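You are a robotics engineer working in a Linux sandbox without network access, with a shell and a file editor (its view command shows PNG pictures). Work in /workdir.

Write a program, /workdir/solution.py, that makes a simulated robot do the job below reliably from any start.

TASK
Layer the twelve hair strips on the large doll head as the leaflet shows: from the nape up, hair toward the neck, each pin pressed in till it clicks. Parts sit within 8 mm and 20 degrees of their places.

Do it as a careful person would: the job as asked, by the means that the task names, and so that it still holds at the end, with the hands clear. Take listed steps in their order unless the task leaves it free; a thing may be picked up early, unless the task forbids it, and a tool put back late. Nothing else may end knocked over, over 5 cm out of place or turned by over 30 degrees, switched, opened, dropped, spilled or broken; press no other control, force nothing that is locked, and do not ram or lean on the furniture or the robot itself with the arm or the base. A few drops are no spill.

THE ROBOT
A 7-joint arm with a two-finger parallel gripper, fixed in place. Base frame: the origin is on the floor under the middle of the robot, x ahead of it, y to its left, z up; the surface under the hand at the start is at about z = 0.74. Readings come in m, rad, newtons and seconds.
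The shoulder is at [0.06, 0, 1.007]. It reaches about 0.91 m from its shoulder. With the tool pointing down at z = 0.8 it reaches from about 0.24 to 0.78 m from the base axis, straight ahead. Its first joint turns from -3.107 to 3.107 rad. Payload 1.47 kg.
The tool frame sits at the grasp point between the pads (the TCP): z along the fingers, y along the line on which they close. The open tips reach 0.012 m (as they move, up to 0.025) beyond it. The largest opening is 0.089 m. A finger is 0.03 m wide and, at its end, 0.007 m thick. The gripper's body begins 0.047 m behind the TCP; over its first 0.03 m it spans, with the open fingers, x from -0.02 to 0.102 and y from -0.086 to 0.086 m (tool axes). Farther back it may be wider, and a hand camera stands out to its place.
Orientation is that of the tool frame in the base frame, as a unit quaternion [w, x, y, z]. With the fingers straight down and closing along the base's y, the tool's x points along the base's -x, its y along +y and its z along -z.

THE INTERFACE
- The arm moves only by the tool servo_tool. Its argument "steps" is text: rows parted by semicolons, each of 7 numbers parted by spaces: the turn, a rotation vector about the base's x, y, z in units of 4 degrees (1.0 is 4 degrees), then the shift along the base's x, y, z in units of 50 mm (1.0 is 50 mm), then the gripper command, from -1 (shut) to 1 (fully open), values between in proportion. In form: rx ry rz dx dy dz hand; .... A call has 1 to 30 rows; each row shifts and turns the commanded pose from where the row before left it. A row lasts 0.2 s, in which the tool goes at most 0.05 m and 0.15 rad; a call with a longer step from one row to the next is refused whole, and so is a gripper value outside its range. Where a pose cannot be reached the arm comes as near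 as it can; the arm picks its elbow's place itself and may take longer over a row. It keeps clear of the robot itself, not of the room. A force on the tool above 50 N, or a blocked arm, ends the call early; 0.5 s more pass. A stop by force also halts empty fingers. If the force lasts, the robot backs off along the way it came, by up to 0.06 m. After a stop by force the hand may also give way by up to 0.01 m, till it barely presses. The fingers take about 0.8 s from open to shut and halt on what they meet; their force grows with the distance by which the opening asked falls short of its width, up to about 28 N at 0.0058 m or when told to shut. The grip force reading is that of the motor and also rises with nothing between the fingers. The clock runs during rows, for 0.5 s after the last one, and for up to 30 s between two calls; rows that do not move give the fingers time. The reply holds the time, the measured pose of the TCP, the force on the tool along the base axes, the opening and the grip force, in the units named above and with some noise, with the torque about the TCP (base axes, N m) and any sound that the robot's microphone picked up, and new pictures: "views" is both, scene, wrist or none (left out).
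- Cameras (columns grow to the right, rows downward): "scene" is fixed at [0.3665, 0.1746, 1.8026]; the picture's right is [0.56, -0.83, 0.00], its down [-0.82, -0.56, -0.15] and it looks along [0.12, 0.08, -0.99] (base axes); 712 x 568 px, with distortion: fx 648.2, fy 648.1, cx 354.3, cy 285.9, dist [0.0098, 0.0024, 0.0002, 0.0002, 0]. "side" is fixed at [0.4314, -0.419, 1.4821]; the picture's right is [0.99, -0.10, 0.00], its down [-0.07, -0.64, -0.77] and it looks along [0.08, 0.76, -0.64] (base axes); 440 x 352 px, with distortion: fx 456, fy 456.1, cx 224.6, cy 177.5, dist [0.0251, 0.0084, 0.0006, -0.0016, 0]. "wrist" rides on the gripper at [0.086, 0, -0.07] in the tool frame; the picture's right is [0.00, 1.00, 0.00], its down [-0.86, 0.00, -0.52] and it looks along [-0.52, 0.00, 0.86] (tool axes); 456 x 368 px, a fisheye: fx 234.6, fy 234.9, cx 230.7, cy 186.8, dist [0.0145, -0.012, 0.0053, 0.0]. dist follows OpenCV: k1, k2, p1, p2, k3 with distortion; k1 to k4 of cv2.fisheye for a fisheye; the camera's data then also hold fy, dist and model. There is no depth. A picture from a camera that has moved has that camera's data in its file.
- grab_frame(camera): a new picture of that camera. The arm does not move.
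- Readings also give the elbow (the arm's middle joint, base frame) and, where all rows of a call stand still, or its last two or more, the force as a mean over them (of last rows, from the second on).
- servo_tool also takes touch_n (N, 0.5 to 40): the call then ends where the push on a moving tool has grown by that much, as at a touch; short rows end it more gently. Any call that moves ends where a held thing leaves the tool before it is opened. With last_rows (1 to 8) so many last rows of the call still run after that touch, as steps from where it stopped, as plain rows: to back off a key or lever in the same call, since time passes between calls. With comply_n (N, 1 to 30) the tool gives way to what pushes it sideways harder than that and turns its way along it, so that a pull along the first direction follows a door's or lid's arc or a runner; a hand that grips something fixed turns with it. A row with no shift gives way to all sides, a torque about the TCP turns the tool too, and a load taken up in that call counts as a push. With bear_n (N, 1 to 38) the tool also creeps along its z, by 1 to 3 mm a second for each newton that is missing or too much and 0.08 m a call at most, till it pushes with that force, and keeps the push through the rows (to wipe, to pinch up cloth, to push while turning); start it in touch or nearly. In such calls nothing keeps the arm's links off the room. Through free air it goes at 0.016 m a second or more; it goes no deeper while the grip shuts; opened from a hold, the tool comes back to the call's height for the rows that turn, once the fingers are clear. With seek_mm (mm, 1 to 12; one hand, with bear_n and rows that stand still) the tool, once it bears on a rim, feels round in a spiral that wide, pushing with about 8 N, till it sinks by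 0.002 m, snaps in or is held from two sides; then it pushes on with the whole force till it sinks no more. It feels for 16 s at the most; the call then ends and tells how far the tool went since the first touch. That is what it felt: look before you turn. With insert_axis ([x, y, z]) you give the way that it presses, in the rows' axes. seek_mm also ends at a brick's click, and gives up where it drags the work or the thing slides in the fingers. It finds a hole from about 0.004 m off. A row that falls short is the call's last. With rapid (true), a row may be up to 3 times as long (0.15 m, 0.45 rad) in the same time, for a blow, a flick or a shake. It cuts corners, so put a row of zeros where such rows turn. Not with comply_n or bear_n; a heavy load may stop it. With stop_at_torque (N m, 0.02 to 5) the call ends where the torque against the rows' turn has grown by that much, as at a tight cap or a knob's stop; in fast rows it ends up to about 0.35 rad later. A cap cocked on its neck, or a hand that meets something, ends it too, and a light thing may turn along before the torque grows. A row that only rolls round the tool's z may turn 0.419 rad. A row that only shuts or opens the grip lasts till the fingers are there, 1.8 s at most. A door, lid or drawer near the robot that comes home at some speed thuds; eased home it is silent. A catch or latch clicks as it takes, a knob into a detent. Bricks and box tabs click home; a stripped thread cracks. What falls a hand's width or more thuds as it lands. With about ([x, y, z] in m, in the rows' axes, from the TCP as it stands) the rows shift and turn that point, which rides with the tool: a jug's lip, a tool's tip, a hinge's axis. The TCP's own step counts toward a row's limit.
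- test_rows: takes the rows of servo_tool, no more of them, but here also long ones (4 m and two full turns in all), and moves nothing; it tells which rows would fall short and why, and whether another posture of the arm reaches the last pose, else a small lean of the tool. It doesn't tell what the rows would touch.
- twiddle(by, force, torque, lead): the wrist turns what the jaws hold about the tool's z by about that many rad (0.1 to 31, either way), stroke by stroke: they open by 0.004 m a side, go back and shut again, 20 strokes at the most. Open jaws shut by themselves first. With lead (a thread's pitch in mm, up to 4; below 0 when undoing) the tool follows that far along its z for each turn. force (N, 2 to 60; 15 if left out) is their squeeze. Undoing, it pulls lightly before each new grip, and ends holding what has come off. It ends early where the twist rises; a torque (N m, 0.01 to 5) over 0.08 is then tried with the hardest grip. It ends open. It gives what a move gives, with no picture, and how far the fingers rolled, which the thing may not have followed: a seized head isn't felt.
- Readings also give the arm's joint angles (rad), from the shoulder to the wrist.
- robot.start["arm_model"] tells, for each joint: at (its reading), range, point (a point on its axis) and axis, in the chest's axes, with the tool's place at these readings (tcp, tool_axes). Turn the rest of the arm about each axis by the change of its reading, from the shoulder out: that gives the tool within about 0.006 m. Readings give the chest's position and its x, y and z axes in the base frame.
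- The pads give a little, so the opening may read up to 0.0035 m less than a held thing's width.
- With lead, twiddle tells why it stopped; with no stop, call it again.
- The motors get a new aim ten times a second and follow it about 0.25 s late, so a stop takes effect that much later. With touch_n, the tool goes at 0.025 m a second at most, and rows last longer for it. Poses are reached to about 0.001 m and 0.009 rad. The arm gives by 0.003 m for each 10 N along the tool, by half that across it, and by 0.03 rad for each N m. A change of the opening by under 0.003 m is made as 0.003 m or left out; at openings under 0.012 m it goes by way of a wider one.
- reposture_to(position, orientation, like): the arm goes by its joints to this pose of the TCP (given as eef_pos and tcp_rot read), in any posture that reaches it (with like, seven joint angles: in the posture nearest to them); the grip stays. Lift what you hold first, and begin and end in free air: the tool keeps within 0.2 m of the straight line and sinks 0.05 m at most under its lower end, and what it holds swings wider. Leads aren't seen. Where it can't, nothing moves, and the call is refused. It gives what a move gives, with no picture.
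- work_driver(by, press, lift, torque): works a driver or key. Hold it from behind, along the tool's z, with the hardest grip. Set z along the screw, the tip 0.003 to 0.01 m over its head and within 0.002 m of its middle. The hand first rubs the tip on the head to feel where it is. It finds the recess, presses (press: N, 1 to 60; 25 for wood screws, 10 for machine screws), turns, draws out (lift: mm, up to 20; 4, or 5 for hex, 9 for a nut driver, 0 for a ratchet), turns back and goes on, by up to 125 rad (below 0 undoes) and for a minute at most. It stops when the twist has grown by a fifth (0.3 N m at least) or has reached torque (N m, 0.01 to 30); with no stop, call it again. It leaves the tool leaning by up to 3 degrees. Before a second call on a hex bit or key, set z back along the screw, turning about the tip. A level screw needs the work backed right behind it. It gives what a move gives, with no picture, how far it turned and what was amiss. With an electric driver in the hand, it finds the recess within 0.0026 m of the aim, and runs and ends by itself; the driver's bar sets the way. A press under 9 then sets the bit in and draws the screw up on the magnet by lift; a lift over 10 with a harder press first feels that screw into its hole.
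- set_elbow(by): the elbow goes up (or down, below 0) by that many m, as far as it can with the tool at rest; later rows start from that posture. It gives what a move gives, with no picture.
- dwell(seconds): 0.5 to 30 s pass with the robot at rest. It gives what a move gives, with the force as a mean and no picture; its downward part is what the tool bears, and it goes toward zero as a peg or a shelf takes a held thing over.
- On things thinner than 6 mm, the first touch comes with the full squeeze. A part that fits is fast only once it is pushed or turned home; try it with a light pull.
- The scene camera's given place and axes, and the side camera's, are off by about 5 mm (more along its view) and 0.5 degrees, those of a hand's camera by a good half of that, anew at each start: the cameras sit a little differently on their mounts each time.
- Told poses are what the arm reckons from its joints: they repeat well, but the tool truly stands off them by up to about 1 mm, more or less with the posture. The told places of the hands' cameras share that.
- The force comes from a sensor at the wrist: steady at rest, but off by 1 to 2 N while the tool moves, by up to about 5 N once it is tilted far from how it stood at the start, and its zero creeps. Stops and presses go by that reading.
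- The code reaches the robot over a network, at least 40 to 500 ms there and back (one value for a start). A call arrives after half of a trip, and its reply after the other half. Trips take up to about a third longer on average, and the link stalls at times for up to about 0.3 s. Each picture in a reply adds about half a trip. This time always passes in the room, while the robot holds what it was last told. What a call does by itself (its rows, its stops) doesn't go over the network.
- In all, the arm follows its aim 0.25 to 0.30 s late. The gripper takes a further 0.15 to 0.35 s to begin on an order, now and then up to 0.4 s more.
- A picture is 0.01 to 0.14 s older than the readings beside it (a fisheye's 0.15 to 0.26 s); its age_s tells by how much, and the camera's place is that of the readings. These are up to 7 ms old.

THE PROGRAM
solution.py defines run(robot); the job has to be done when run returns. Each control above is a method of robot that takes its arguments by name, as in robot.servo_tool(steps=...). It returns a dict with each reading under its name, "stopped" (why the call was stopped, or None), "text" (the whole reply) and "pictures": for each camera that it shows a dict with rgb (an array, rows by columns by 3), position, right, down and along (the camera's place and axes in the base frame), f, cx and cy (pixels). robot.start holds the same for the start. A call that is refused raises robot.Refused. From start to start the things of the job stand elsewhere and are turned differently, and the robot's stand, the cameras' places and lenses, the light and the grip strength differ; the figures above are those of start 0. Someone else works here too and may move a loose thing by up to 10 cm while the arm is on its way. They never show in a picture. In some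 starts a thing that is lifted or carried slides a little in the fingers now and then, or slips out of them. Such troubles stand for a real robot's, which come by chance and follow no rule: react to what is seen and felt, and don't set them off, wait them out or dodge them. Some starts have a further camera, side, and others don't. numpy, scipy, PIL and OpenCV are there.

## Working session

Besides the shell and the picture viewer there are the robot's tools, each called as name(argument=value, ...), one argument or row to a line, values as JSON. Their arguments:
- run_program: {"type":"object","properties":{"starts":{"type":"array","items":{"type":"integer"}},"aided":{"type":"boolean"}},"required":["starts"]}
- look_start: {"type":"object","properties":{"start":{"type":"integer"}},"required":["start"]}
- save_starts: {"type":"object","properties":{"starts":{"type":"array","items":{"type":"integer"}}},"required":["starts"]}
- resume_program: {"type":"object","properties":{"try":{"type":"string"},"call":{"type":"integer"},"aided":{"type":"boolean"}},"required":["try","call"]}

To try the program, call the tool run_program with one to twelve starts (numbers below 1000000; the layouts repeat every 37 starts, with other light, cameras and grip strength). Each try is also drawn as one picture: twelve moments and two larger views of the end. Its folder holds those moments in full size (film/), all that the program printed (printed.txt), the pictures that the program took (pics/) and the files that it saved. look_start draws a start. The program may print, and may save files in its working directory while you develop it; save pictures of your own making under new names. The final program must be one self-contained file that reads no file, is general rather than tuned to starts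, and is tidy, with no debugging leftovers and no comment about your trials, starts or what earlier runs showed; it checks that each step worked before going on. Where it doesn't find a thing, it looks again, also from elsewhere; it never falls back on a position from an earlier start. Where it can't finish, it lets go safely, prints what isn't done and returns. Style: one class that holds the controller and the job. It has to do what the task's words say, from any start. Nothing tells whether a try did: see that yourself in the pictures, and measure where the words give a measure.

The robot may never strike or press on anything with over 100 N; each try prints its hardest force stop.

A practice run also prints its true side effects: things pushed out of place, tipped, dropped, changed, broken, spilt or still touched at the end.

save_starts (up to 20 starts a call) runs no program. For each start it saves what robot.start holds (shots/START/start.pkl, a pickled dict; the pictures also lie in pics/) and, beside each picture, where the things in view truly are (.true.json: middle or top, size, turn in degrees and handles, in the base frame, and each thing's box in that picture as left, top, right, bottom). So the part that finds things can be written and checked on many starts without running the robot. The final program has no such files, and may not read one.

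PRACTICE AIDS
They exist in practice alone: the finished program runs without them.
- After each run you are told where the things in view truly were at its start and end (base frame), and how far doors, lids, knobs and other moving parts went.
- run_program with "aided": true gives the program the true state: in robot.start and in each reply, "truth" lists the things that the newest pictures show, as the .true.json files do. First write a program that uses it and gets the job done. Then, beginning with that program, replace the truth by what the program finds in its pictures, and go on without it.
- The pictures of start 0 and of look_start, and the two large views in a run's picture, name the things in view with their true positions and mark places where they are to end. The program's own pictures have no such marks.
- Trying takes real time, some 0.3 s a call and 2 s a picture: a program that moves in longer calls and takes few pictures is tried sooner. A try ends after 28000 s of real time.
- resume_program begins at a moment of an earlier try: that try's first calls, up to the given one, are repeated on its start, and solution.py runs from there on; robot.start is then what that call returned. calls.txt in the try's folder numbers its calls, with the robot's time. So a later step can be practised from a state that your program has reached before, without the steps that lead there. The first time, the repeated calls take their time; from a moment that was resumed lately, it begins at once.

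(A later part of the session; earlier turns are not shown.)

```bash
cd /workdir; sed -n 250,520p final.py
```

```text
OUTSKIRTS = (((290, 290, 10), 0.26, 25, 25), ((200, 290, 10), 0.26, 60, 20), ((20, 290, 10), 0.26, 80, 15),
             ((200, -290, 10), 0.26, -30, 25), ((90, -290, 10), 0.26, -60, 20), ((-60, -290, 10), 0.26, -80, 15))
HEAD_VIEWS = [((0, 0, 140), 0.18, yaw, 3) for yaw in (105, 45, -45, -105)]
LAST_VIEW = [((20, 0, 80), 0.33, 0, 20)]

# The strip: its middle, its centre of mass, the poses in which it lies on a level table, and its shape.
STRIP_MIDDLE = np.array([[0, 19.5, 0]]) * MM
STRIP_CENTRE = np.array([[0, 14, 5]]) * MM
PIN_TIP = np.array([0, 0, -10.3]) * MM
END_WIDTH, SEAT_HEIGHT = 18 * MM, 2.2 * MM
LYING = shift(z=9.8 * MM) @ turn("x", -18)
ON_ITS_BACK = shift(z=9 * MM) @ turn("y", 180) @ turn("x", -7.5)
# The hair as it feels, in mm: y, height of its middle, half width, half thickness.
SHELL = np.array([[5, 6.6, 9.4, 1.4], [10, 7.8, 11, 1.3], [16, 9.3, 12.6, 1.3], [21, 9.2, 13.1, 1.3],
                  [27, 7.8, 13.3, 1.2], [33, 6.1, 13.6, 1.1], [38, 5, 13.9, 0.9], [42.3, 4.2, 14, 0.7]])
BOUND_END = np.array([PIN_TIP / MM, [0, 0, -5], *product((-9, 0, 9), (-3.5, 3.5), (0, 8))]) * MM
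STRIP_BODY = np.vstack([BOUND_END, np.array([[width * i, y, z + half * j] for y, z, width, half in SHELL
                                             for i, j in product((-1, 0, 1), (-1, 1))]) * MM])
STRIP_RIM = STRIP_BODY[[0, 2, 4, 10, 12, 20, 24, 32, 36, 44, 48, 56, 58, 60]]
STRIP_BOXES = np.array([[[-2, 2], [-2, 2], [-10, 0]], [[-9, 9], [-3.5, 5], [0, 8]], [[-11, 11], [5, 12], [5, 9.5]],
                        [[-13, 13], [12, 28], [6.5, 10.7]], [[-14, 14], [28, 42.5], [3.4, 8.8]]]) * MM
GRASP = [("name", "U7"), ("tool", float, (4, 4)), ("width", float), ("cost", float), ("skew", float)]
# From how far the hand comes at a strip, and how high a strip is held over its hole before the press.
HOVER, POISED = 28 * MM, 12 * MM
# By how much the fingers part to let go on the table, and how wide they open on the head.
RELEASE, SEAT_OPENING = 12 * MM, 25 * MM
# Ways to lay a strip down: whether on its back, and the least and the greatest pitch of the hand.
PUTS = ((False, -0.75, 1.38), (False, -0.68, 1.29), (False, -0.6, 1.2), (False, -0.54, 1.08), (False, -0.48, 0.9),
        (False, -0.3, 0.4), (True, -0.3, 0.4))
# The least redness of a strip, the misfit of a well seen one, and how near strips have to be to get mixed up.
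RED, GOOD_FIT, NEARBY = 0.19, 50, 0.06
# Steps that may pass without a strip being pinned, and steps in all.
PATIENCE, MOST_STEPS = 35, 150
# The square cut from a picture round a strip: its pixels a side, and their size at the strip.
PATCH, PATCH_PIXEL = 180, 0.5 * MM
# The hair as it looks, in mm: y, height of its middle, half width, half thickness.
HAIR = np.array([[5, 5.3, 11.3, 2.7], [10, 7.1, 14.3, 2.1], [16, 8.3, 16.7, 2.1], [24, 7.8, 17.6, 2.5],
                 [32, 4.9, 19, 2.6], [41.5, 1, 19, 3.2]])


def middle(strip):
    return apply(strip, STRIP_MIDDLE)[..., 0, :]


def strip_balls(rows, columns):
    """Balls (x, y, z, radius, weight) that make up the red part of a strip: its bound end and its hair."""
    across = np.linspace(-1, 1, columns)
    ring = [(t, i, j) for t in across for i in (-1, 1) for j in (-1, 1)]
    ring += [(t, i, j) for t in (-1, 1) for i, j in ((0, 1), (0, -1), (1, 0), (-1, 0))]
    balls = [[7.05 * t, 1.9 * i, 4.4 + 2.4 * j, 2, 2] for t, i, j in ring]
    for y in np.linspace(HAIR[0, 0], HAIR[-1, 0], rows):
        z, width, radius = (np.interp(y, HAIR[:, 0], column) for column in HAIR.T[1:])
        balls += [[(width - radius) * t, y, z - 0.65 * t * t, radius, 1 if y < 35 else 0.4] for t in across]
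    return np.array(balls) * [MM, MM, MM, MM, 1]


def redness(view):
    """A map that is high on the red strips and low on grey, wood and purple, in light and in shade."""
    red, green, blue = np.moveaxis(view.rgb.astype(np.float32), 2, 0)
    purple = np.maximum(blue - green - 0.15 * red, 0)
    return (red - 1.5 * green + 0.5 * blue - 2 * purple) / (red + green + 12)


def patch_cells(spots):
    """Row and column in a patch of places given in metres from its middle."""
    cells = np.clip(np.round(spots / PATCH_PIXEL + (PATCH - 1) / 2), 0, PATCH - 1).astype(int)
    return cells[..., 1], cells[..., 0]


def outline_misses(patch, points, balls, stride):
    """How far balls stick out of the red, and how far its edge lies off the balls.

    Gives the misses, their weights, the ball of each and the direction in which moving it adds to the miss."""
    local = (points - patch.eye) @ patch.axes.T
    scale = patch.reach / local[..., 2]
    spots, radii = local[..., :2] * scale[..., None], balls[:, 3] * scale
    outward = patch.slope[patch_cells(spots)]
    excess = sample(patch.distance, spots / PATCH_PIXEL + (PATCH - 1) / 2) + radii
    seen = patch.cover[patch_cells(spots + outward * radii[..., None])] > local[..., 2] - balls[:, 3]
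    edge = patch.edge[::stride]
    offsets = (spots[:, None, :, 0] - edge[:, None, 0]), (spots[:, None, :, 1] - edge[:, None, 1])
    gaps = np.sqrt(offsets[0] ** 2 + offsets[1] ** 2) - radii[:, None]
    nearest, each = gaps.argmin(2), np.arange(len(points))[:, None]
    ball = np.hstack([np.broadcast_to(np.arange(len(balls)), excess.shape), nearest])
    flat = np.hstack([outward, unit(spots[each, nearest] - edge)])
    depth = -((flat * spots[each, ball]).sum(-1) + radii[each, ball]) / patch.reach
    weights = np.hstack([seen * 150 / len(balls), np.full(nearest.shape, float(stride))]) * balls[ball, 4]
    return np.hstack([excess, gaps.min(2)]), weights, ball, np.dstack([flat, depth]) @ patch.axes


def pad_cover(points, offsets, depths, margin):
    """How many of the points (tool axes) a pad covers, for each sideways offset and each depth of its tip."""
    across = np.clip((15 * MM - np.abs(points[:, None, :, 0] - offsets[:, None])) / margin, 0, 1)
    along = np.clip((depths - points[:, :, 2:]) / margin, 0, 1)
    return across @ along


def grasp_kinds():
    """Ways to take a strip: name, hand, the places (mm) for one pad and the other, the share of them
    that a pad has to cover, what to keep off, how far askew the hand may be, and reluctance."""
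    edge = np.array([[np.interp(y, SHELL[:, 0], SHELL[:, 2]), y, np.interp(y, SHELL[:, 0], SHELL[:, 1]) - 0.7]
                     for y in range(12, 42, 3)])
    side = np.array(list(product([9], (-3, -1, 1), (2, 3.5, 5.5, 7))))
    front, tips = (np.array(list(product(range(-8, 9, 2), [y], zs))) for y, zs in ((-3.5, (1, 7)), (42.5, (3.7, 4.7))))
    face = np.array(list(product((-9, -3, 3, 9), (11, 18, 26, 35), [0])))
    none, mirror, from_the_side = np.zeros((0, 3)), [-1, 1, 1], turn("x", -6) @ hand_down(0, 0, 90)
    hair, bound_end = STRIP_BODY[len(BOUND_END):] / MM - [0, 1.2, 0], BOUND_END / MM
    return (("end", hand_down(-90), side, side * mirror, 0.35, hair, 28, 0),
            ("hair", hand_down(-90), edge, edge * mirror, 0.35, none, 7, 0.5),
            ("length", hand_down(0), front, tips, 0.2, none, 14, 0.5),
            ("faces", from_the_side, face + [0, 0, 5], face + [0, 0, 10], 0.35, bound_end, 28, 1.2))


def grasp_table():
    """Grasps of a strip as a record array; `tool` is the tool's pose in the strip frame."""
    offsets, depths = np.arange(-30, 31) * MM, np.arange(-15, 22, 0.5) * MM
    skews = np.array([(0, 0)] + [(a * i, a * j) for a in (-28, -14, 14, 28) for i, j in ((1, 0), (0, 1))]
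                     + [(-7, 0), (7, 0)])
    angles, skews = map(np.array, zip(*product(np.arange(-180, 180, 7.5), skews)))
    # How much a shallow grasp is preferred, and one that lies to a side of the pads' middle.
    tastes = (20, 0), (130, 0), (900, 0), (60, 150), (60, -150), (300, 120), (300, -120)
    rows, halves = [], turn("z", [0, 180])
    for name, hand, one, other, least, avoid, most_skew, reluctance in grasp_kinds():
        frames = (pose(None, np.mean([one, other], (0, 1)) * MM) @ hand @ turn("y", angles)
                  @ turn("x", skews[:, 0]) @ turn("z", skews[:, 1]))
        one, other, avoid, body = (apply(inverse(frames), p) for p in (one * MM, other * MM, avoid * MM, STRIP_BODY))
        cover = np.minimum(*(pad_cover(p, offsets, depths - 1.5 * MM, 2 * MM) for p in (one, other))) / one.shape[1]
        usable = (cover >= least) & (pad_cover(avoid, offsets, depths, 0.1 * MM) == 0)
        for k in np.flatnonzero(usable.any((1, 2)) & (np.abs(skews).sum(1) <= most_skew)):
            merits = (np.where(usable[k], cover[k] - shallow * depths - (aside * offsets + offsets ** 2)[:, None], -99)
                      for shallow, aside in tastes)
            for i, j in sorted({np.unravel_index(merit.argmax(), merit.shape) for merit in merits}):
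                under = (np.abs(body[k, :, 0] - offsets[i]) < 17 * MM) & (body[k, :, 2] < depths[j] + 2 * MM)
                spread = np.r_[body[k, under, 1], one[k, :, 1].mean(), other[k, :, 1].mean()]
                width, skew = np.ptp(spread), np.abs(skews[k]).sum()
                tool = frames[k] @ shift(offsets[i], spread.min() + width / 2, depths[j] - fingertip(width))
                cost = reluctance + 3 * (1 - cover[k, i, j]) + skew / 10
                rows += [(name, tool @ half, width, cost, skew) for half in halves]
    grasps = np.rec.array(rows + pin_grasps(), dtype=GRASP)
    grasps.cost += np.min([laying(grasps.tool, grasps.width, *put).poor for put in PUTS], 0)
    return grasps


def pin_grasps():
    """Grasps by the pin, with a corner of the pads at its root, for a strip that lies on its back."""
    rows = []
    for yaw, lean in product(range(0, 360, 15), (*range(-51, -20, 3), -15, 0, 15, 30, 45, 55, 62, 68)):
        side, inset = 1 if lean < 0 else -1, np.interp(abs(lean), (0, 15, 35), (15, 5, 1.5)) * MM
        tool = (shift(z=-1.5 * MM) @ turn("y", 180) @ turn("z", yaw) @ shift(x=side * inset) @ hand_down(0, lean)
                @ shift(-side * 15 * MM, 0, -fingertip(4 * MM)))
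        rows.append(("pin", tool, 4 * MM, 0.0, 0))
    return rows


def laying(tools, widths, on_back, lowest_pitch, highest_pitch):
    """How to lay a strip down from each of these grasps: level, or as nearly so as the hand can lean.

    Gives the tool poses over a level frame on the table, the openings that let go and how poor each way is.
    A strip that is let go on its edge or on the tips of its hair topples, with luck onto its pin."""
    lying = (ON_ITS_BACK if on_back else turn("x", -9)) @ tools
    up = lying[:, 2, :3]
    pitch = np.clip(np.arctan2(up[:, 0], -up[:, 2]), lowest_pitch, highest_pitch)
    roll = np.clip(np.arcsin(np.clip(-up[:, 1], -1, 1)), -0.45, 0.45)
    best = np.c_[np.sin(pitch) * np.cos(roll), -np.sin(roll), -np.cos(pitch) * np.cos(roll)]
    short = np.arccos(np.clip((up * best).sum(1), -1, 1))
    lying = lying @ pose(Rotation.from_rotvec(unit(np.cross(best, up)) * short[:, None]).as_matrix())
    strips = lying @ inverse(tools)
    sideways, hair_up = unit(strips[:, 2, :2]).T
    hair_down, hair_up = np.minimum(hair_up, 0) ** 2, np.maximum(hair_up, 0) ** 2
    openings = np.maximum(widths + RELEASE, 40 * MM * (short > 0.6) * (not on_back))
    lowest = apply(strips, STRIP_BODY)[..., 2].min(1)
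    hand = apply(lying, hand_points(openings))[..., 2] - HAND[:, 3] - np.where(HAND[:, 3] > 0, 7 * MM, 3.5 * MM)
    fall = np.maximum(lowest - hand.min(1), 0.7 * MM)
    safe_tilt = 70 * hair_down + 40 * hair_up + (80 - 0.9 * fall / MM) * sideways ** 2
    risk = np.clip((np.degrees(np.arccos(strips[:, 2, 2])) - safe_tilt) / 15, 0, 1)
    toppling = (short > 0.2) * (2 + (3 + sideways ** 2) * short + 4 * hair_up)
    poor = fall / (10 * MM) + toppling + (10.5 if on_back else 9 * risk)
    tips = apply(strips, np.array([[0, 42, 4]]) * MM)[:, 0]
    return SimpleNamespace(tools=shift(-tips[:, 0], 41 * MM - tips[:, 1], fall - lowest) @ lying, openings=openings,
                           poor=poor, on_back=on_back)


def turning_grasp():
    """The best grasp of a strip that lies on its back on a clear table."""
    points = apply(ON_ITS_BACK @ CARRYING.tool, hand_points(CARRYING.width + 10 * MM))
    clear = (points[..., 2] - HAND[:, 3] > np.where(HAND[:, 3] > 0, 8 * MM, 3 * MM)).all(1)
    return CARRYING[[np.where(clear, CARRYING.cost, np.inf).argmin()]]


def pinning_grasps():
    """Grasps across the bound end, the camera in front of it, with which the pin can be pressed home."""
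    rows = []
    for lean, corner in product(range(-14, 50, 7), (1.3, 2.8)):
        height = np.interp(lean, (-14, 14), (4.5, 7.3))
        depth = (height - corner + lean / 40) * MM / np.cos(np.radians(lean))
        tool = shift(0, 3.2 * MM, height * MM) @ hand_down(-90, lean) @ shift(15 * MM, 0, depth - fingertip(END_WIDTH))
        rows.append(("pinning", tool, END_WIDTH, (lean / 20) ** 2 + (corner - 1.3) / 2, 0))
    return np.rec.array(rows, dtype=GRASP)


def finger_travel(tools, ways, points, margin=0.0):
    """How far the shut fingers of each tool pose go along its way till they meet each point; infinite for a miss."""
    faces = unit(np.array([[1, 0, 0], [-1, 0, 0], [0, 1, 0.42], [0, -1, 0.42], [0, 0, 1], [0, 0, -1]]))
    corners = np.array([[15, 7.5, -1.2], [-15, -7.5, -1.2], [0, 0, -45]]) * MM + [0, 0, fingertip(0)]
    outside = apply(inverse(tools), points) @ faces.T - (corners @ faces.T).max(0) - margin
    speeds = ways[:, None] @ tools[:, :3, :3] @ faces.T + 1e-9
    enter = np.where(speeds > 0, outside / speeds, -np.inf).max(-1)
    leave = np.where(speeds < 0, outside / speeds, np.inf).min(-1)
    return np.where(enter < leave, enter, np.inf)


def give_way(frames, contacts, steps):
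    """Where lying strips slide and turn to as a point of each is made to take a level step."""
    arms = (contacts - apply(frames, STRIP_CENTRE)[:, 0]) * [1, 1, 0]
    angles = np.cross(arms, steps)[:, 2] / ((17 * MM) ** 2 + (arms ** 2).sum(1))
    return pose(None, contacts + steps) @ turn("z", np.degrees(angles)) @ pose(None, -contacts) @ frames


FINGERTIPS = np.array(list(product((-15, -5, 5, 15), (-7.5, 7.5), [fingertip(0) / MM]))) * MM
PUSH_LEANS = np.array([lean for lean in product((-28, -14, 0, 14, 28, 42), range(-42, 43, 14)) if np.hypot(*lean) < 45])
COARSE_BALLS, FINE_BALLS = strip_balls(7, 5), strip_balls(17, 9)
PINNING, CARRYING = pinning_grasps(), grasp_table()
TURNING = turning_grasp()


class DollHairJob:
    """Drives the arm and does the job."""

    def __init__(self, robot):
        self.robot = robot
        start = robot.start
        model, chest = start["arm_model"], pose(np.transpose(start["chest axes"]), start["chest position"])
        u, _, vt = np.linalg.svd(np.transpose(model["tool_axes"]))
        self.model_joints, self.limits = np.array(model["at"]), np.array(model["range"])
        self.model_points = apply(chest, np.array(model["point"]))
        self.model_axes = unit(np.array(model["axis"]) @ chest[:3, :3].T)
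        self.model_tool = chest @ pose(u @ vt, model["tcp"])
        self.clicked, self.latched = False, 0
        self.note(start)
        self.aim, self.opening = self.tool, self.width    # as commanded; tool and width are as measured
        self.camera_fix = np.eye(4)                       # the hand camera's mounting error
        self.station = self.places = None
        self.loose = []                                   # the strips that are known to lie about
        self.seated = []                                  # the filled holes, in the order of their filling
        self.held = None                                  # the held strip's pose in the tool frame
        self.mishaps = []                                 # tool poses from which a pick or a push has failed
        self.futile = 0                                   # steps since a strip went on or off the head
        self.chance = np.random.default_rng(0)

    # ---------------------------------------------------------------- kinematics

    def forward(self, joints):
        """Tool poses, and a point and the axis of each joint, for rows of joint angles."""
        frame, points, axes = np.tile(np.eye(4), (len(joints), 1, 1)), [], []
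        for k, (point, axis) in enumerate(zip(self.model_points, self.model_axes)):
            points.append(frame[:, :3, :3] @ point + frame[:, :3, 3])
            axes.append(frame[:, :3, :3] @ axis)
            angle = (joints[:, k] - self.model_joints[k])[:, None, None]
            cross = np.cross(np.eye(3), axis)
            spin = np.eye(3) + np.sin(angle) * cross + (1 - np.cos(angle)) * (cross @ cross)
            frame = frame @ pose(spin, point - spin @ point)
        return frame @ self.model_tool, np.stack(points, 1), np.stack(axes, 1)

    def solve(self, tools, seed=None):
        """Joint angles for tool poses, the elbow upright unless seeded, and which of them are usable."""
        if seed is None:
            away = tools[:, :3, 3] - 0.2 * tools[:, :3, 2] - self.model_points[0]
            bearing = np.arctan2(away[:, 1], away[:, 0])
            yaw = np.arctan2(tools[:, 1, 0] + tools[:, 0, 1], tools[:, 0, 0] - tools[:, 1, 1])
            joints = np.tile([0, 0.3, 0, 1.7, 0, 1.1, 0], (len(tools), 1))
            joints[:, 0], joints[:, 6] = bearing, (bearing - yaw + np.pi) % (2 * np.pi) - np.pi
```

```bash
cd /workdir; cat src/d_station.py src/e_strips.py | grep -v "self.report\|self.tag" | cut -c1-125 | head -420; cat fin.py
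```

```text
    # ---------------------------------------------------------------- the station

    def look(self, camera="wrist"):
        """A picture, taken after the arm has stood still for longer than a picture's age."""
        time.sleep(0.3)
        view = make_view(self.robot.grab_frame(camera=camera)["pictures"][camera],
                         self.camera_fix if camera == "wrist" else None)
        if camera == "wrist":
            view.opening = self.width
            view.red, view.hidden = redness(view), self.hidden(view)
            self.tool = view.told @ inverse(CAMERA)
        return view

    @staticmethod
    def facing(point, distance, attitudes, raised=0.0):
        """Tool poses with these attitudes whose camera sees the point, so many degrees above its axis."""
        sight = (CAMERA @ turn("x", raised) @ shift(z=distance))[:3, 3]
        return pose(attitudes[..., :3, :3], point - attitudes[..., :3, :3] @ sight)

    @staticmethod
    def find_head(view):
        """The station frame that best explains the dark dots of a picture as the head's holes, and its score."""
        top = TABLE_Z + SEATS[4, 2, 3]
        distance = np.linalg.norm(on_level(view, view.centre, top) - view.frame[:3, 3])
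        dots, contrast = dark_dots(view, np.clip(view.focal[0] * HOLE_WIDTH / distance, 3, 6))
        pale = cv2.medianBlur(np.ascontiguousarray(view.rgb.min(2)), 11)
        dots = dots[sample(pale, dots) > 0.55 * np.percentile(pale, 99)]
        middles = on_level(view, dots, top)
        middles = middles[np.hypot(middles[:, 0], middles[:, 1]) < 1.0]
        if not len(middles):
            return None, 0.0
        normals = SEATS[:, :3, 2]
        around = np.radians(np.arange(0, 360, 30))
        rim = np.c_[0.85 * np.cos(around), 0.85 * np.sin(around), np.full(12, 0.527)]
        pattern = HEAD_CENTRE + HEAD_RADIUS * np.vstack([normals, unit(normals[:-3] + normals[3:]), rim])
        dark = np.minimum(cv2.dilate(contrast, np.ones((3, 3))), 0.4)
        plain = cv2.GaussianBlur(contrast, (0, 0), 1.0)
        best = None, 0.0
        for yaw in range(0, 360, 3):
            frames = pose(None, middles) @ turn("z", yaw) @ pose(None, -SEATS[4, :3, 3])
            pixels = project(view, apply(frames, pattern))
            score = sample(dark, pixels[:, :12]).mean(1) - 1.5 * sample(plain, pixels[:, 12:]).mean(1)
            if score.max() > best[1]:
                best = frames[score.argmax()], score.max()
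        return best

    def locate_station(self):
        """Finds the head roughly: in the start's pictures, else with the arm elsewhere."""
        views = [make_view(picture) for picture in self.robot.start["pictures"].values()]
        for bearing in (None, 0, 45, -45, 90, -90):
            if bearing is not None:
                outlook = turn("z", bearing) @ shift(0.36, 0, TABLE_Z + 0.38) @ hand_down(0, 40)
                self.go(outlook)
                views = [self.look(camera) for camera in self.robot.start["pictures"]]
            frame, score = max(map(self.find_head, views), key=lambda found: found[1])
            if score > 0.27:
                self.station = frame
                return True
        return False

    def survey(self, wanted, stray=0.0):
        """Pictures of the station from several sides, each up to so many degrees off the usual one."""
        views = []
        self.set_opening(0)
        for (x, y, z), distance, yaw, pitch in wanted:
            yaw, pitch = (yaw, pitch) + stray * self.chance.uniform(-1, 1, 2) * [1, 0.4]
            options = np.array(list(product((0, -20, 20), (0, -10, 10, -20), (0, 0.04))))
            options = options[np.argsort(np.abs(options) @ [0.5, 1, 300], kind="stable")]
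            point = apply(self.station, np.array([[x, y, z]]) * MM)[0]
            tools = np.array([self.facing(point, distance + further, self.station @ hand_down(yaw + dy, pitch + dp), 8)
                              for dy, dp, further in options])
            usable = self.solve(tools)[1] & (self.travel_clearance(tools) > 0.035)
            if any(self.go(tool) for tool in tools[usable][:3]):
                views.append(self.look())
        return views

    def match_holes(self, view, dots, tolerance):
        """Pairs of a hole of the head or the racks (station frame) and the dot that shows it."""
        holes = np.vstack([SEATS[:, :3, 3], RACK_HOLES])
        normals = np.vstack([SEATS[:, :3, 2], np.tile([0, 0, 1], (len(RACK_HOLES), 1))]) @ self.station[:3, :3].T
        points = apply(self.station, holes)
        pixels = project(view, points)
        miss, nearest = cKDTree(dots).query(pixels)
        good = (miss < tolerance) & ((unit(view.frame[:3, 3] - points) * normals).sum(1) > 0.6)
        good &= sample(view.hidden, pixels) == 0
        good[12:] &= ~self.behind_head(view.frame[:3, 3], points[12:])
        return holes[good], dots[nearest[good]]

    def calibrate(self, views):
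        """Fits the station's place and the hand camera's mounting error to the holes; True if they fit."""
        if len(views) < 3:
            return False
        frame, score = max(map(self.find_head, views), key=lambda found: found[1])
        if score < 0.2:
            return False
        self.station = frame
        top = apply(self.station, SEATS[4:5, :3, 3])[0]
        dots = [dark_dots(view, view.focal[0] * HOLE_WIDTH / np.linalg.norm(top - view.frame[:3, 3]))[0]
                for view in views]
        first, x = self.station, np.zeros(9)
        spread = np.r_[[4 * MM] * 3, [0.008] * 3, 0.02, 0.02, 3]

        def adopt(x):
            self.camera_fix, self.station = twist(x[:6]), first @ shift(x[6], x[7]) @ turn("z", x[8])
            for view in views:
                view.frame = view.told @ self.camera_fix

        def misses(x):
            adopt(x)
            return np.concatenate([(project(view, apply(self.station, holes)) - seen).ravel()
                                   for view, (holes, seen) in zip(views, pairs)] + [0.5 * x / spread])

        for tolerance in (8, 4, 2, 1.5):
            pairs = [self.match_holes(view, found, tolerance) for view, found in zip(views, dots)]
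            x = least_squares(misses, x, x_scale=spread, loss="soft_l1", f_scale=0.5).x
            error = misses(x)[:-len(x)]
        return sum(len(holes) >= 10 for holes, _ in pairs) >= 3 and np.sqrt(np.mean(error ** 2)) < 0.6

    def behind_head(self, eye, points, margin=3 * MM):
        """Which points the head hides from an eye."""
        centre = apply(self.station, HEAD_CENTRE[None])[0]
        line = points - eye
        t = np.clip(((centre - eye) * line).sum(-1) / (line ** 2).sum(-1), 0, 1)[..., None]
        return (np.linalg.norm(eye + t * line - centre, axis=-1) < HEAD_RADIUS + margin) & (t[..., 0] < 1)

    @staticmethod
    def hidden(view):
        """Mask of the pixels that the hand covers or that lie outside the lens's circle."""
        mask = np.ones(view.rgb.shape[:2], np.uint8)
        cv2.circle(mask, tuple(np.round(view.centre).astype(int).tolist()), int(1.01 * view.focal[0]), 0, -1)
        mask[[0, -1]] = mask[:, [0, -1]] = 1
        inner, tip = view.opening / 2 / MM, fingertip(view.opening) / MM
        parts = [list(product((-20, 21), range(-60, 61, 20), (-46, -60)))]
        for side in (-1, 1):
            parts.append([(x, side * (inner + y), tip - z) for x, y, z in product((-16, 16), (0, 7.5), (-0.5, 40))])
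            parts.append([(x, side * (inner + y), tip - z) for x, y, z in product((-10, 10), (5, 13), (15, 40))])
            parts.append([(x, side * (inner + y), tip - z) for x in (-15, 16)
                          for y, z in ((2, 36), (19, 36), (2, 75), (42, 58), (42, 75))])
        for part in parts:
            pixels = project(view, apply(view.told @ inverse(CAMERA), np.array(part) * MM))
            cv2.fillConvexPoly(mask, cv2.convexHull(np.round(pixels).astype(np.int32)), 1)
        return mask

    # ---------------------------------------------------------------- seeing strips

    def cover_depth(self, eye, lines):
        """How far along each line, as a multiple of it, the table, a leaflet or the fixture blocks the view."""
        start, ways = apply(inverse(self.station), eye[None])[0], lines @ self.station[:3, :3]
        depth = np.minimum(start[2] / np.maximum(-ways[..., 2], 1e-6), 9.0)
        speeds = ways @ LEAFLET_NORMALS.T + 1e-9
        crossings = (LEAFLET_OFFSETS - LEAFLET_NORMALS @ start) / speeds
        enter, leave = np.where(speeds < 0, crossings, 0).max(-1), np.where(speeds > 0, crossings, 9.0).min(-1)
        depth = np.where((enter < leave) & (enter > 0), np.minimum(depth, enter), depth)
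        for mirror in ([1, 1, 1], [1, -1, 1]):
            origin, way = start * mirror, ways * mirror + 1e-9
            for box in FIXTURE_BOXES:
                low, high = (box[:, 0] - origin) / way, (box[:, 1] - origin) / way
                enter, leave = np.minimum(low, high).max(-1), np.maximum(low, high).min(-1)
                depth = np.where((enter < leave) & (enter > 0), np.minimum(depth, enter), depth)
            square = (way ** 2).sum(-1)
            for ball in FIXTURE_BALLS[:-1]:
                nearest = way @ (ball[:3] - origin) / square
                inside = nearest ** 2 - (((ball[:3] - origin) ** 2).sum() - ball[3] ** 2) / square
                enter = nearest - np.sqrt(np.abs(inside))
                depth = np.where((inside > 0) & (nearest > 0), np.minimum(depth, enter), depth)
        return depth

    def patch(self, view, centre, others=()):
        """The red shape round a point, as a camera aimed straight at it would see it."""
        eye = view.frame[:3, 3]
        reach, along = np.linalg.norm(centre - eye), unit(centre - eye)
        right = unit(np.cross(view.frame[:3, 1], along))
        axes = np.array([right, np.cross(along, right), along])
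        grid = (np.arange(PATCH) - (PATCH - 1) / 2) * PATCH_PIXEL
        lines = np.dstack([*np.meshgrid(grid, grid), np.full((PATCH, PATCH), reach)]) @ axes
        pixels = project(view, eye + lines).astype(np.float32)
        blind = cv2.remap(view.hidden, pixels, None, cv2.INTER_NEAREST, borderValue=1)
        for other in others:
            local = (apply(other, COARSE_BALLS[:, :3]) - eye) @ axes.T
            if local[:, 2].min() > 0.02:
                spots = local[:, :2] / local[:, 2:] * reach / PATCH_PIXEL + (PATCH - 1) / 2
                hull = cv2.convexHull(np.round(spots).astype(np.int32))
                cv2.fillConvexPoly(blind, hull, 1)
                cv2.polylines(blind, [hull], True, 1, int(11 * MM * reach / local[:, 2].min() / PATCH_PIXEL))
        cover = np.kron(self.cover_depth(eye, lines[1::3, 1::3]), np.ones((3, 3))) * reach
        cover = cv2.erode(np.where(blind > 0, 0, cover), np.ones((7, 7)))
        red = cv2.GaussianBlur(cv2.remap(view.red, pixels, None, cv2.INTER_CUBIC), (0, 0), 0.8) > RED
        red = (red & (blind == 0) & (cover > reach - 0.05)).astype(np.uint8)
        red = cv2.morphologyEx(red, cv2.MORPH_CLOSE, cv2.getStructuringElement(cv2.MORPH_ELLIPSE, (9, 9)))
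        shapes = [c for c in cv2.findContours(red, cv2.RETR_EXTERNAL, cv2.CHAIN_APPROX_NONE)[0]
                  if cv2.contourArea(c) > 150 and cv2.pointPolygonTest(c, (PATCH / 2, PATCH / 2), True) > -36]
        red = cv2.drawContours(np.zeros_like(red), shapes, -1, 1, -1)
        distance = cv2.distanceTransform(1 - red, cv2.DIST_L2, 5) - cv2.distanceTransform(red, cv2.DIST_L2, 5)
        distance = cv2.GaussianBlur(np.clip(distance - 0.5 * np.sign(distance), -60, 60), (0, 0), 0.8) * PATCH_PIXEL
        slope = unit(np.dstack(np.gradient(distance)[::-1]))
        edge = np.concatenate([c[::3, 0] for c in shapes] + [np.zeros((0, 2), int)])
        edge = (edge + 0.5 * slope[edge[:, 1], edge[:, 0]] - (PATCH - 1) / 2) * PATCH_PIXEL
        return SimpleNamespace(eye=eye, reach=reach, axes=axes, cover=cover, distance=distance, slope=slope, edge=edge,
                               weight=min(1.0, 0.15 / reach) ** 2)

    def support_misses(self, frames):
        """How far strips reach into the fixture, and how far their two ends float above it, like outline_misses.

        A pin may sink into a hole or hang over the edge; a strip that is wedged in the seam needs no other rest."""
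        points, each = apply(frames, STRIP_BODY), np.arange(len(frames))[:, None]
        probes = points + np.r_[np.zeros((1, 3)), MM * np.eye(3)][:, None, None]
        _, y, z = np.moveaxis(apply(inverse(self.station), probes), -1, 0)
        table = np.maximum(z, SEAM_WIDTH / 2 - np.abs(y - TABLE_SEAM))
        probes = np.minimum(self.fixture_distance(probes, table=False), table)
        gaps, normals = probes[0], unit(np.moveaxis(probes[1:] - probes[0], 0, -1))
        pin = apply(inverse(self.station), points[:, 1])
        sunk = (np.linalg.norm(pin[:, None] - RACK_HOLES, axis=2).min(1) < 6 * MM) | (pin[:, 0] < TABLE_FRONT + 3 * MM)
        sunk |= np.abs(pin[:, 1] - TABLE_SEAM) < 7 * MM
        gaps[sunk, :2] = np.maximum(gaps[sunk, :2], 0)
        ends = np.c_[gaps[:, :len(BOUND_END)].argmin(1), gaps[:, len(BOUND_END):].argmin(1) + len(BOUND_END)]
        misses = np.hstack([-gaps, gaps[each, ends]])
        weights = np.r_[20, np.full(len(STRIP_BODY) - 1, 8), 20, 12] * (misses > -0.3 * MM)
        weights[z[0].min(1) < -12 * MM, -2:] = 0
        return misses, weights, np.hstack([points, points[each, ends]]), np.hstack([-normals, normals[each, ends]])

    def fit_poses(self, frames, patches, balls, stride, softness):
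        """Moves each strip pose to fit the patches and to rest on something; gives the poses and how badly they fit."""
        each, evidence = np.arange(len(frames))[:, None], sum(patch.weight for patch in patches)
        for soft in softness:
            points, middles = apply(frames, balls[:, :3]), apply(frames, STRIP_MIDDLE)
            terms = [self.support_misses(frames)]
            for patch in patches:
                misses, weights, ball, ways = outline_misses(patch, points, balls, stride)
                terms.append((misses + 0.2 * MM, weights * patch.weight / evidence, points[each, ball], ways))
            misses, weights, places, ways = (np.concatenate(part, 1) for part in zip(*terms))
            misses = np.maximum(misses, 0)
            cost = (weights * np.log1p((np.minimum(misses, 8 * MM) / MM) ** 2)).sum(1)
            weights = weights * np.where(misses > 0, 1, 0.02) / (1 + (misses / soft) ** 2)
            rows = np.dstack([ways, np.cross(places - middles, ways) / 0.02])
            normal = np.swapaxes(rows * weights[..., None], 1, 2)
            steps = -np.linalg.solve(normal @ rows + 0.2 * np.eye(6), normal @ misses[..., None])[..., 0]
            steps *= np.minimum(1.3, 6 * MM / (np.linalg.norm(steps, axis=1, keepdims=True) + 1e-9))
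            spins = Rotation.from_rotvec(steps[:, 3:] / 0.02).as_matrix()
            frames = pose(spins, middles[:, 0] + steps[:, :3]) @ pose(None, -middles[:, 0]) @ frames
        return frames, cost

    def first_guesses(self, centre):
        """Poses that a strip near a point may have: lying any way up, or with its hair down the seam of the table."""
        guesses = [pose(None, centre) @ turn("z", yaw) @ turn("y", roll) @ turn("x", -12 * (roll == 0))
                   @ shift(0, -21 * MM, -5 * MM) for yaw in range(0, 360, 45) for roll in (0, 60, -60, 180)]
        x, y, _ = apply(inverse(self.station), centre[None])[0]
        if abs(y - TABLE_SEAM) < 20 * MM:
            guesses += [self.station @ shift(x, TABLE_SEAM) @ turn("z", yaw) @ turn("y", lean) @ turn("x", -90)
                        @ shift(0, -20 * MM, -8 * MM) for yaw in (0, 180) for lean in (-30, 0, 30)]
        return np.array(guesses)

    def fit_strip(self, views, centre, others=()):
        """The pose of the strip near a point and its misfit; None without one."""
        patches = [patch for patch in (self.patch(view, centre, others) for view in views)
                   if len(patch.edge) > 15 and (patch.cover > patch.reach - 0.01)[60:120, 60:120].mean() > 0.35]
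        if len(patches) < min(2, len(views)):
            return None, np.inf
        frames, costs = self.fit_poses(self.first_guesses(centre), patches, COARSE_BALLS, 3, np.linspace(6, 2, 16) * MM)
        frames = frames[np.argsort(costs)]
        frames = frames[~np.triu(angle_between(frames[:, None], frames[None]) < 12, 1).any(0)][:4]
        frames, costs = self.fit_poses(frames, patches, FINE_BALLS, 1, np.linspace(2.5, 1, 12) * MM)
        return frames[costs.argmin()], costs.min()

    def find_strips(self, views, around=None, known=()):
        """The strips round the head, or near one point, besides the known ones: pose and misfit, best first."""
        x, y, z = np.meshgrid(np.arange(-186, 346, 3), np.arange(-345, 346, 3), (5, 12, 19), indexing="ij")
        cells = apply(self.station, np.stack([x, y, z], -1).reshape(-1, 3) * MM)
        votes, looks = np.zeros(len(cells)), np.zeros(len(cells))
        for view in views:
            eye, pixels = view.frame[:3, 3], project(view, cells)
            seen = (sample(view.hidden, pixels) == 0) & (self.cover_depth(eye, cells - eye) > 1)
            seen &= ~self.behind_head(eye, cells, self.hair_margin())
            looks += seen
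            votes += seen & (sample(view.red, pixels) > RED)
        filled = (votes >= np.maximum(1, 0.7 * looks)) * np.minimum(votes / 2, 1)
        if around is not None:
            filled[np.linalg.norm((cells - around)[:, :2], axis=1) > NEARBY + 0.02] = 0

        def clear_off(points, reach):
            filled[cKDTree(points[:, :2]).query(cells[:, :2], distance_upper_bound=reach)[0] < 1] = 0

        for frame in known:
            clear_off(apply(frame, COARSE_BALLS[:, :3]), 9 * MM)
        known, frames, misfits = [*known, *self.station @ SEATS[self.seated]], [], []
        for _ in range(24):
            mass = cv2.GaussianBlur(filled.reshape(x.shape).sum(2), (0, 0), 3)
            if mass.max() < 0.25:
                break
            peak = cells.reshape(x.shape + (3,))[np.unravel_index(mass.argmax(), mass.shape)][1]
            near = np.linalg.norm((cells - peak)[:, :2], axis=1) < 0.028
            frame, misfit = self.fit_strip(views, np.average(cells[near], 0, filled[near]), [*known, *frames])
            before = filled[near].sum()
            if frame is not None:
                clear_off(apply(frame, COARSE_BALLS[:, :3]), 9 * MM)
            if filled[near].sum() < 0.8 * before:
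                frames.append(frame)
                misfits.append(misfit)
            else:
                clear_off(peak[None], 15 * MM)

        # Strips that touch make one shape: each is fitted again with the others left out of it.
        for k in list(range(len(frames))) * 2:
            if misfits[k] > 0.8 * GOOD_FIT:
                others = [*known, *frames[:k], *frames[k + 1:]]
                frame, misfits[k] = self.fit_strip(views, middle(frames[k]), others)
                frames[k] = frames[k] if frame is None else frame
        return [(frames[k], misfits[k]) for k in np.argsort(misfits) if np.isfinite(misfits[k])]

    def record(self, frame):
        """An entry for a loose strip, which takes over the troubles counted for those known near its place."""
        near = [old for old in self.loose if np.linalg.norm(middle(old.frame) - middle(frame)) < 0.025]
        return SimpleNamespace(frame=frame, measured=False, failures=max((old.failures for old in near), default=0),
                               pushes=max((old.pushes for old in near), default=0))

    def viewpoints(self, strip, toward):
        """Tool poses for close pictures of a strip from two or three sides, near the given tool pose if it can be."""
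        centre, points = middle(strip.frame), apply(strip.frame, COARSE_BALLS[::3, :3])
        yaw, pitch = np.array(list(product(range(0, 360, 30), (-20, 0, 20, 40)))).T
        ranges = ((0.115, 28), (0.135, 12), (0.16, 28), (0.19, 12), (0.24, 12))
        tools = np.concatenate([self.facing(centre, distance, hand_down(yaw, pitch), raised)
                                for distance, raised in ranges])
        room = self.travel_clearance(tools)
        tools, room = tools[room > 15 * MM], room[room > 15 * MM]
        joints, usable = self.solve(tools)
        usable &= self.arm_clearance(joints) > 15 * MM
        eyes = (tools @ CAMERA)[:, :3, 3]
        blocked = np.array([np.mean((self.cover_depth(eye, points - eye) < 0.95)
                                    | self.behind_head(eye, points, self.hair_margin())) for eye in eyes])
        costs = (np.linalg.norm(eyes - centre, axis=1) / 0.03 + 8 * blocked + np.maximum(0.03 - room, 0) / 0.015
                 + 0.4 * np.abs(joints - self.solve(toward[None])[0]).sum(1) + 0.4 * joints[:, 2] ** 2)
        costs[~usable] = np.inf
        sights = unit(eyes - centre)
        while np.isfinite(costs).any():
            best = costs.argmin()
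            apart = np.degrees(np.arccos(np.clip(sights @ sights[best], -1, 1)))
            costs = np.where(apart < 12, np.inf, costs + np.maximum(45 - apart, 0) / 8)
            yield tools[best]

    def hair_margin(self):
        """How far what is on the head may stand out from it."""
        return 16 * MM if self.seated else 2 * MM

    def inspect(self, strip, toward):
        """Measures a strip's pose from close by; True if a strip was seen there and its shape fits."""
        views, centre = [], middle(strip.frame)
        for tool in islice(self.viewpoints(strip, toward), 6):
            if not self.go(tool):
                continue
            views.append(self.look())
            if len(views) < 2:
                continue
            frame, misfit = self.fit_strip(views, centre, self.other_strips(strip))
            if frame is not None and np.linalg.norm(middle(frame) - centre) > 8 * MM:
                frame, misfit = self.fit_strip(views, middle(frame), self.other_strips(strip))
            enough = GOOD_FIT + 15 * (len(views) - 2) + 40 * strip.failures * (len(views) == 4)
            if misfit > enough and len(views) > 2:
                far = [s for s in self.loose if np.linalg.norm(middle(s.frame) - centre) > NEARBY]
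                found = self.find_strips(views, centre, [s.frame for s in far])
                if not found:
                    return False
                if found[0][1] < enough:
                    frame, misfit = found[0]
                    beside = [self.record(other) for other, poor in found[1:] if poor < 6 * GOOD_FIT]
                    self.loose = far + [strip] + beside
            if misfit < enough:
                strip.frame, strip.measured = frame, True
                return True
            if len(views) == 4:
                break
        return False

    def has_slid(self):
        """Whether the held strip's bound end is seen off its place between the fingers."""
        view, strip = self.look(), self.tool @ self.held
        on, ahead = (sample(view.red, project(view, apply(strip, np.array(list(spots)) * MM))) > RED
                     for spots in (product((-4, 0, 4), (2, 8, 12), [7]), product((-4, 0, 4), (-9, -11), [0])))
        return on.mean() < 0.3 or ahead.mean() > 0.6
import glob,re,ast
text=''.join(open(f).read() for f in sorted(glob.glob('src/[a-y]_*.py')))
out=[]
for line in text.splitlines():
    if re.match(r'\s*self\.(report|report_plan)\(',line) or re.match(r'\s*self\.tag = ',line):
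        if out[-1].strip()=='else:': out.pop()
        continue
    out.append(line)
text='\n'.join(out)+'\n\n\ndef run(robot):\n    DollHairJob(robot).run()\n'
ast.parse(text)
assert not re.search(r'report|\.tag\b|self\.reply',text)
open('final.py','w').write(text)
```

```bash
cd /workdir; python - <<'EOF'
import ast,re,collections
s=open('final.py').read(); t=ast.parse(s)
names=[n.name for n in ast.walk(t) if isinstance(n,(ast.FunctionDef,ast.ClassDef))]
for n in t.body:
    if isinstance(n,ast.Assign): names+=[x.id for tg in n.targets for x in ast.walk(tg) if isinstance(x,ast.Name)]
    if isinstance(n,(ast.Import,ast.ImportFrom)): names+=[a.asname or a.name for a in n.names]
print('unused',[n for n in names if len(re.findall(r'\b'+n+r'\b',s))<2])
for f in ast.walk(t):
    if isinstance(f,ast.FunctionDef):
        st={x.id for x in ast.walk(f) if isinstance(x,ast.Name) and isinstance(x.ctx,ast.Store)}|{a.arg for a in f.args.args}
        ld={x.id for x in ast.walk(f) if isinstance(x,ast.Name) and isinstance(x.ctx,ast.Load)}
        if st-ld-{'_'}: print(f.name,st-ld-{'_'})
print(re.findall(r'open\(|truth|pickle|print\(.*',s))
EOF
cp final.py solution.py; cp final.py final_032.py
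```

```text
unused ['__init__']
['print(f"Not done: {len(self.seated)} of {len(SEATS)} strips are on the head; {trouble}.")', 'print("All twelve strips are pinned.")']
```

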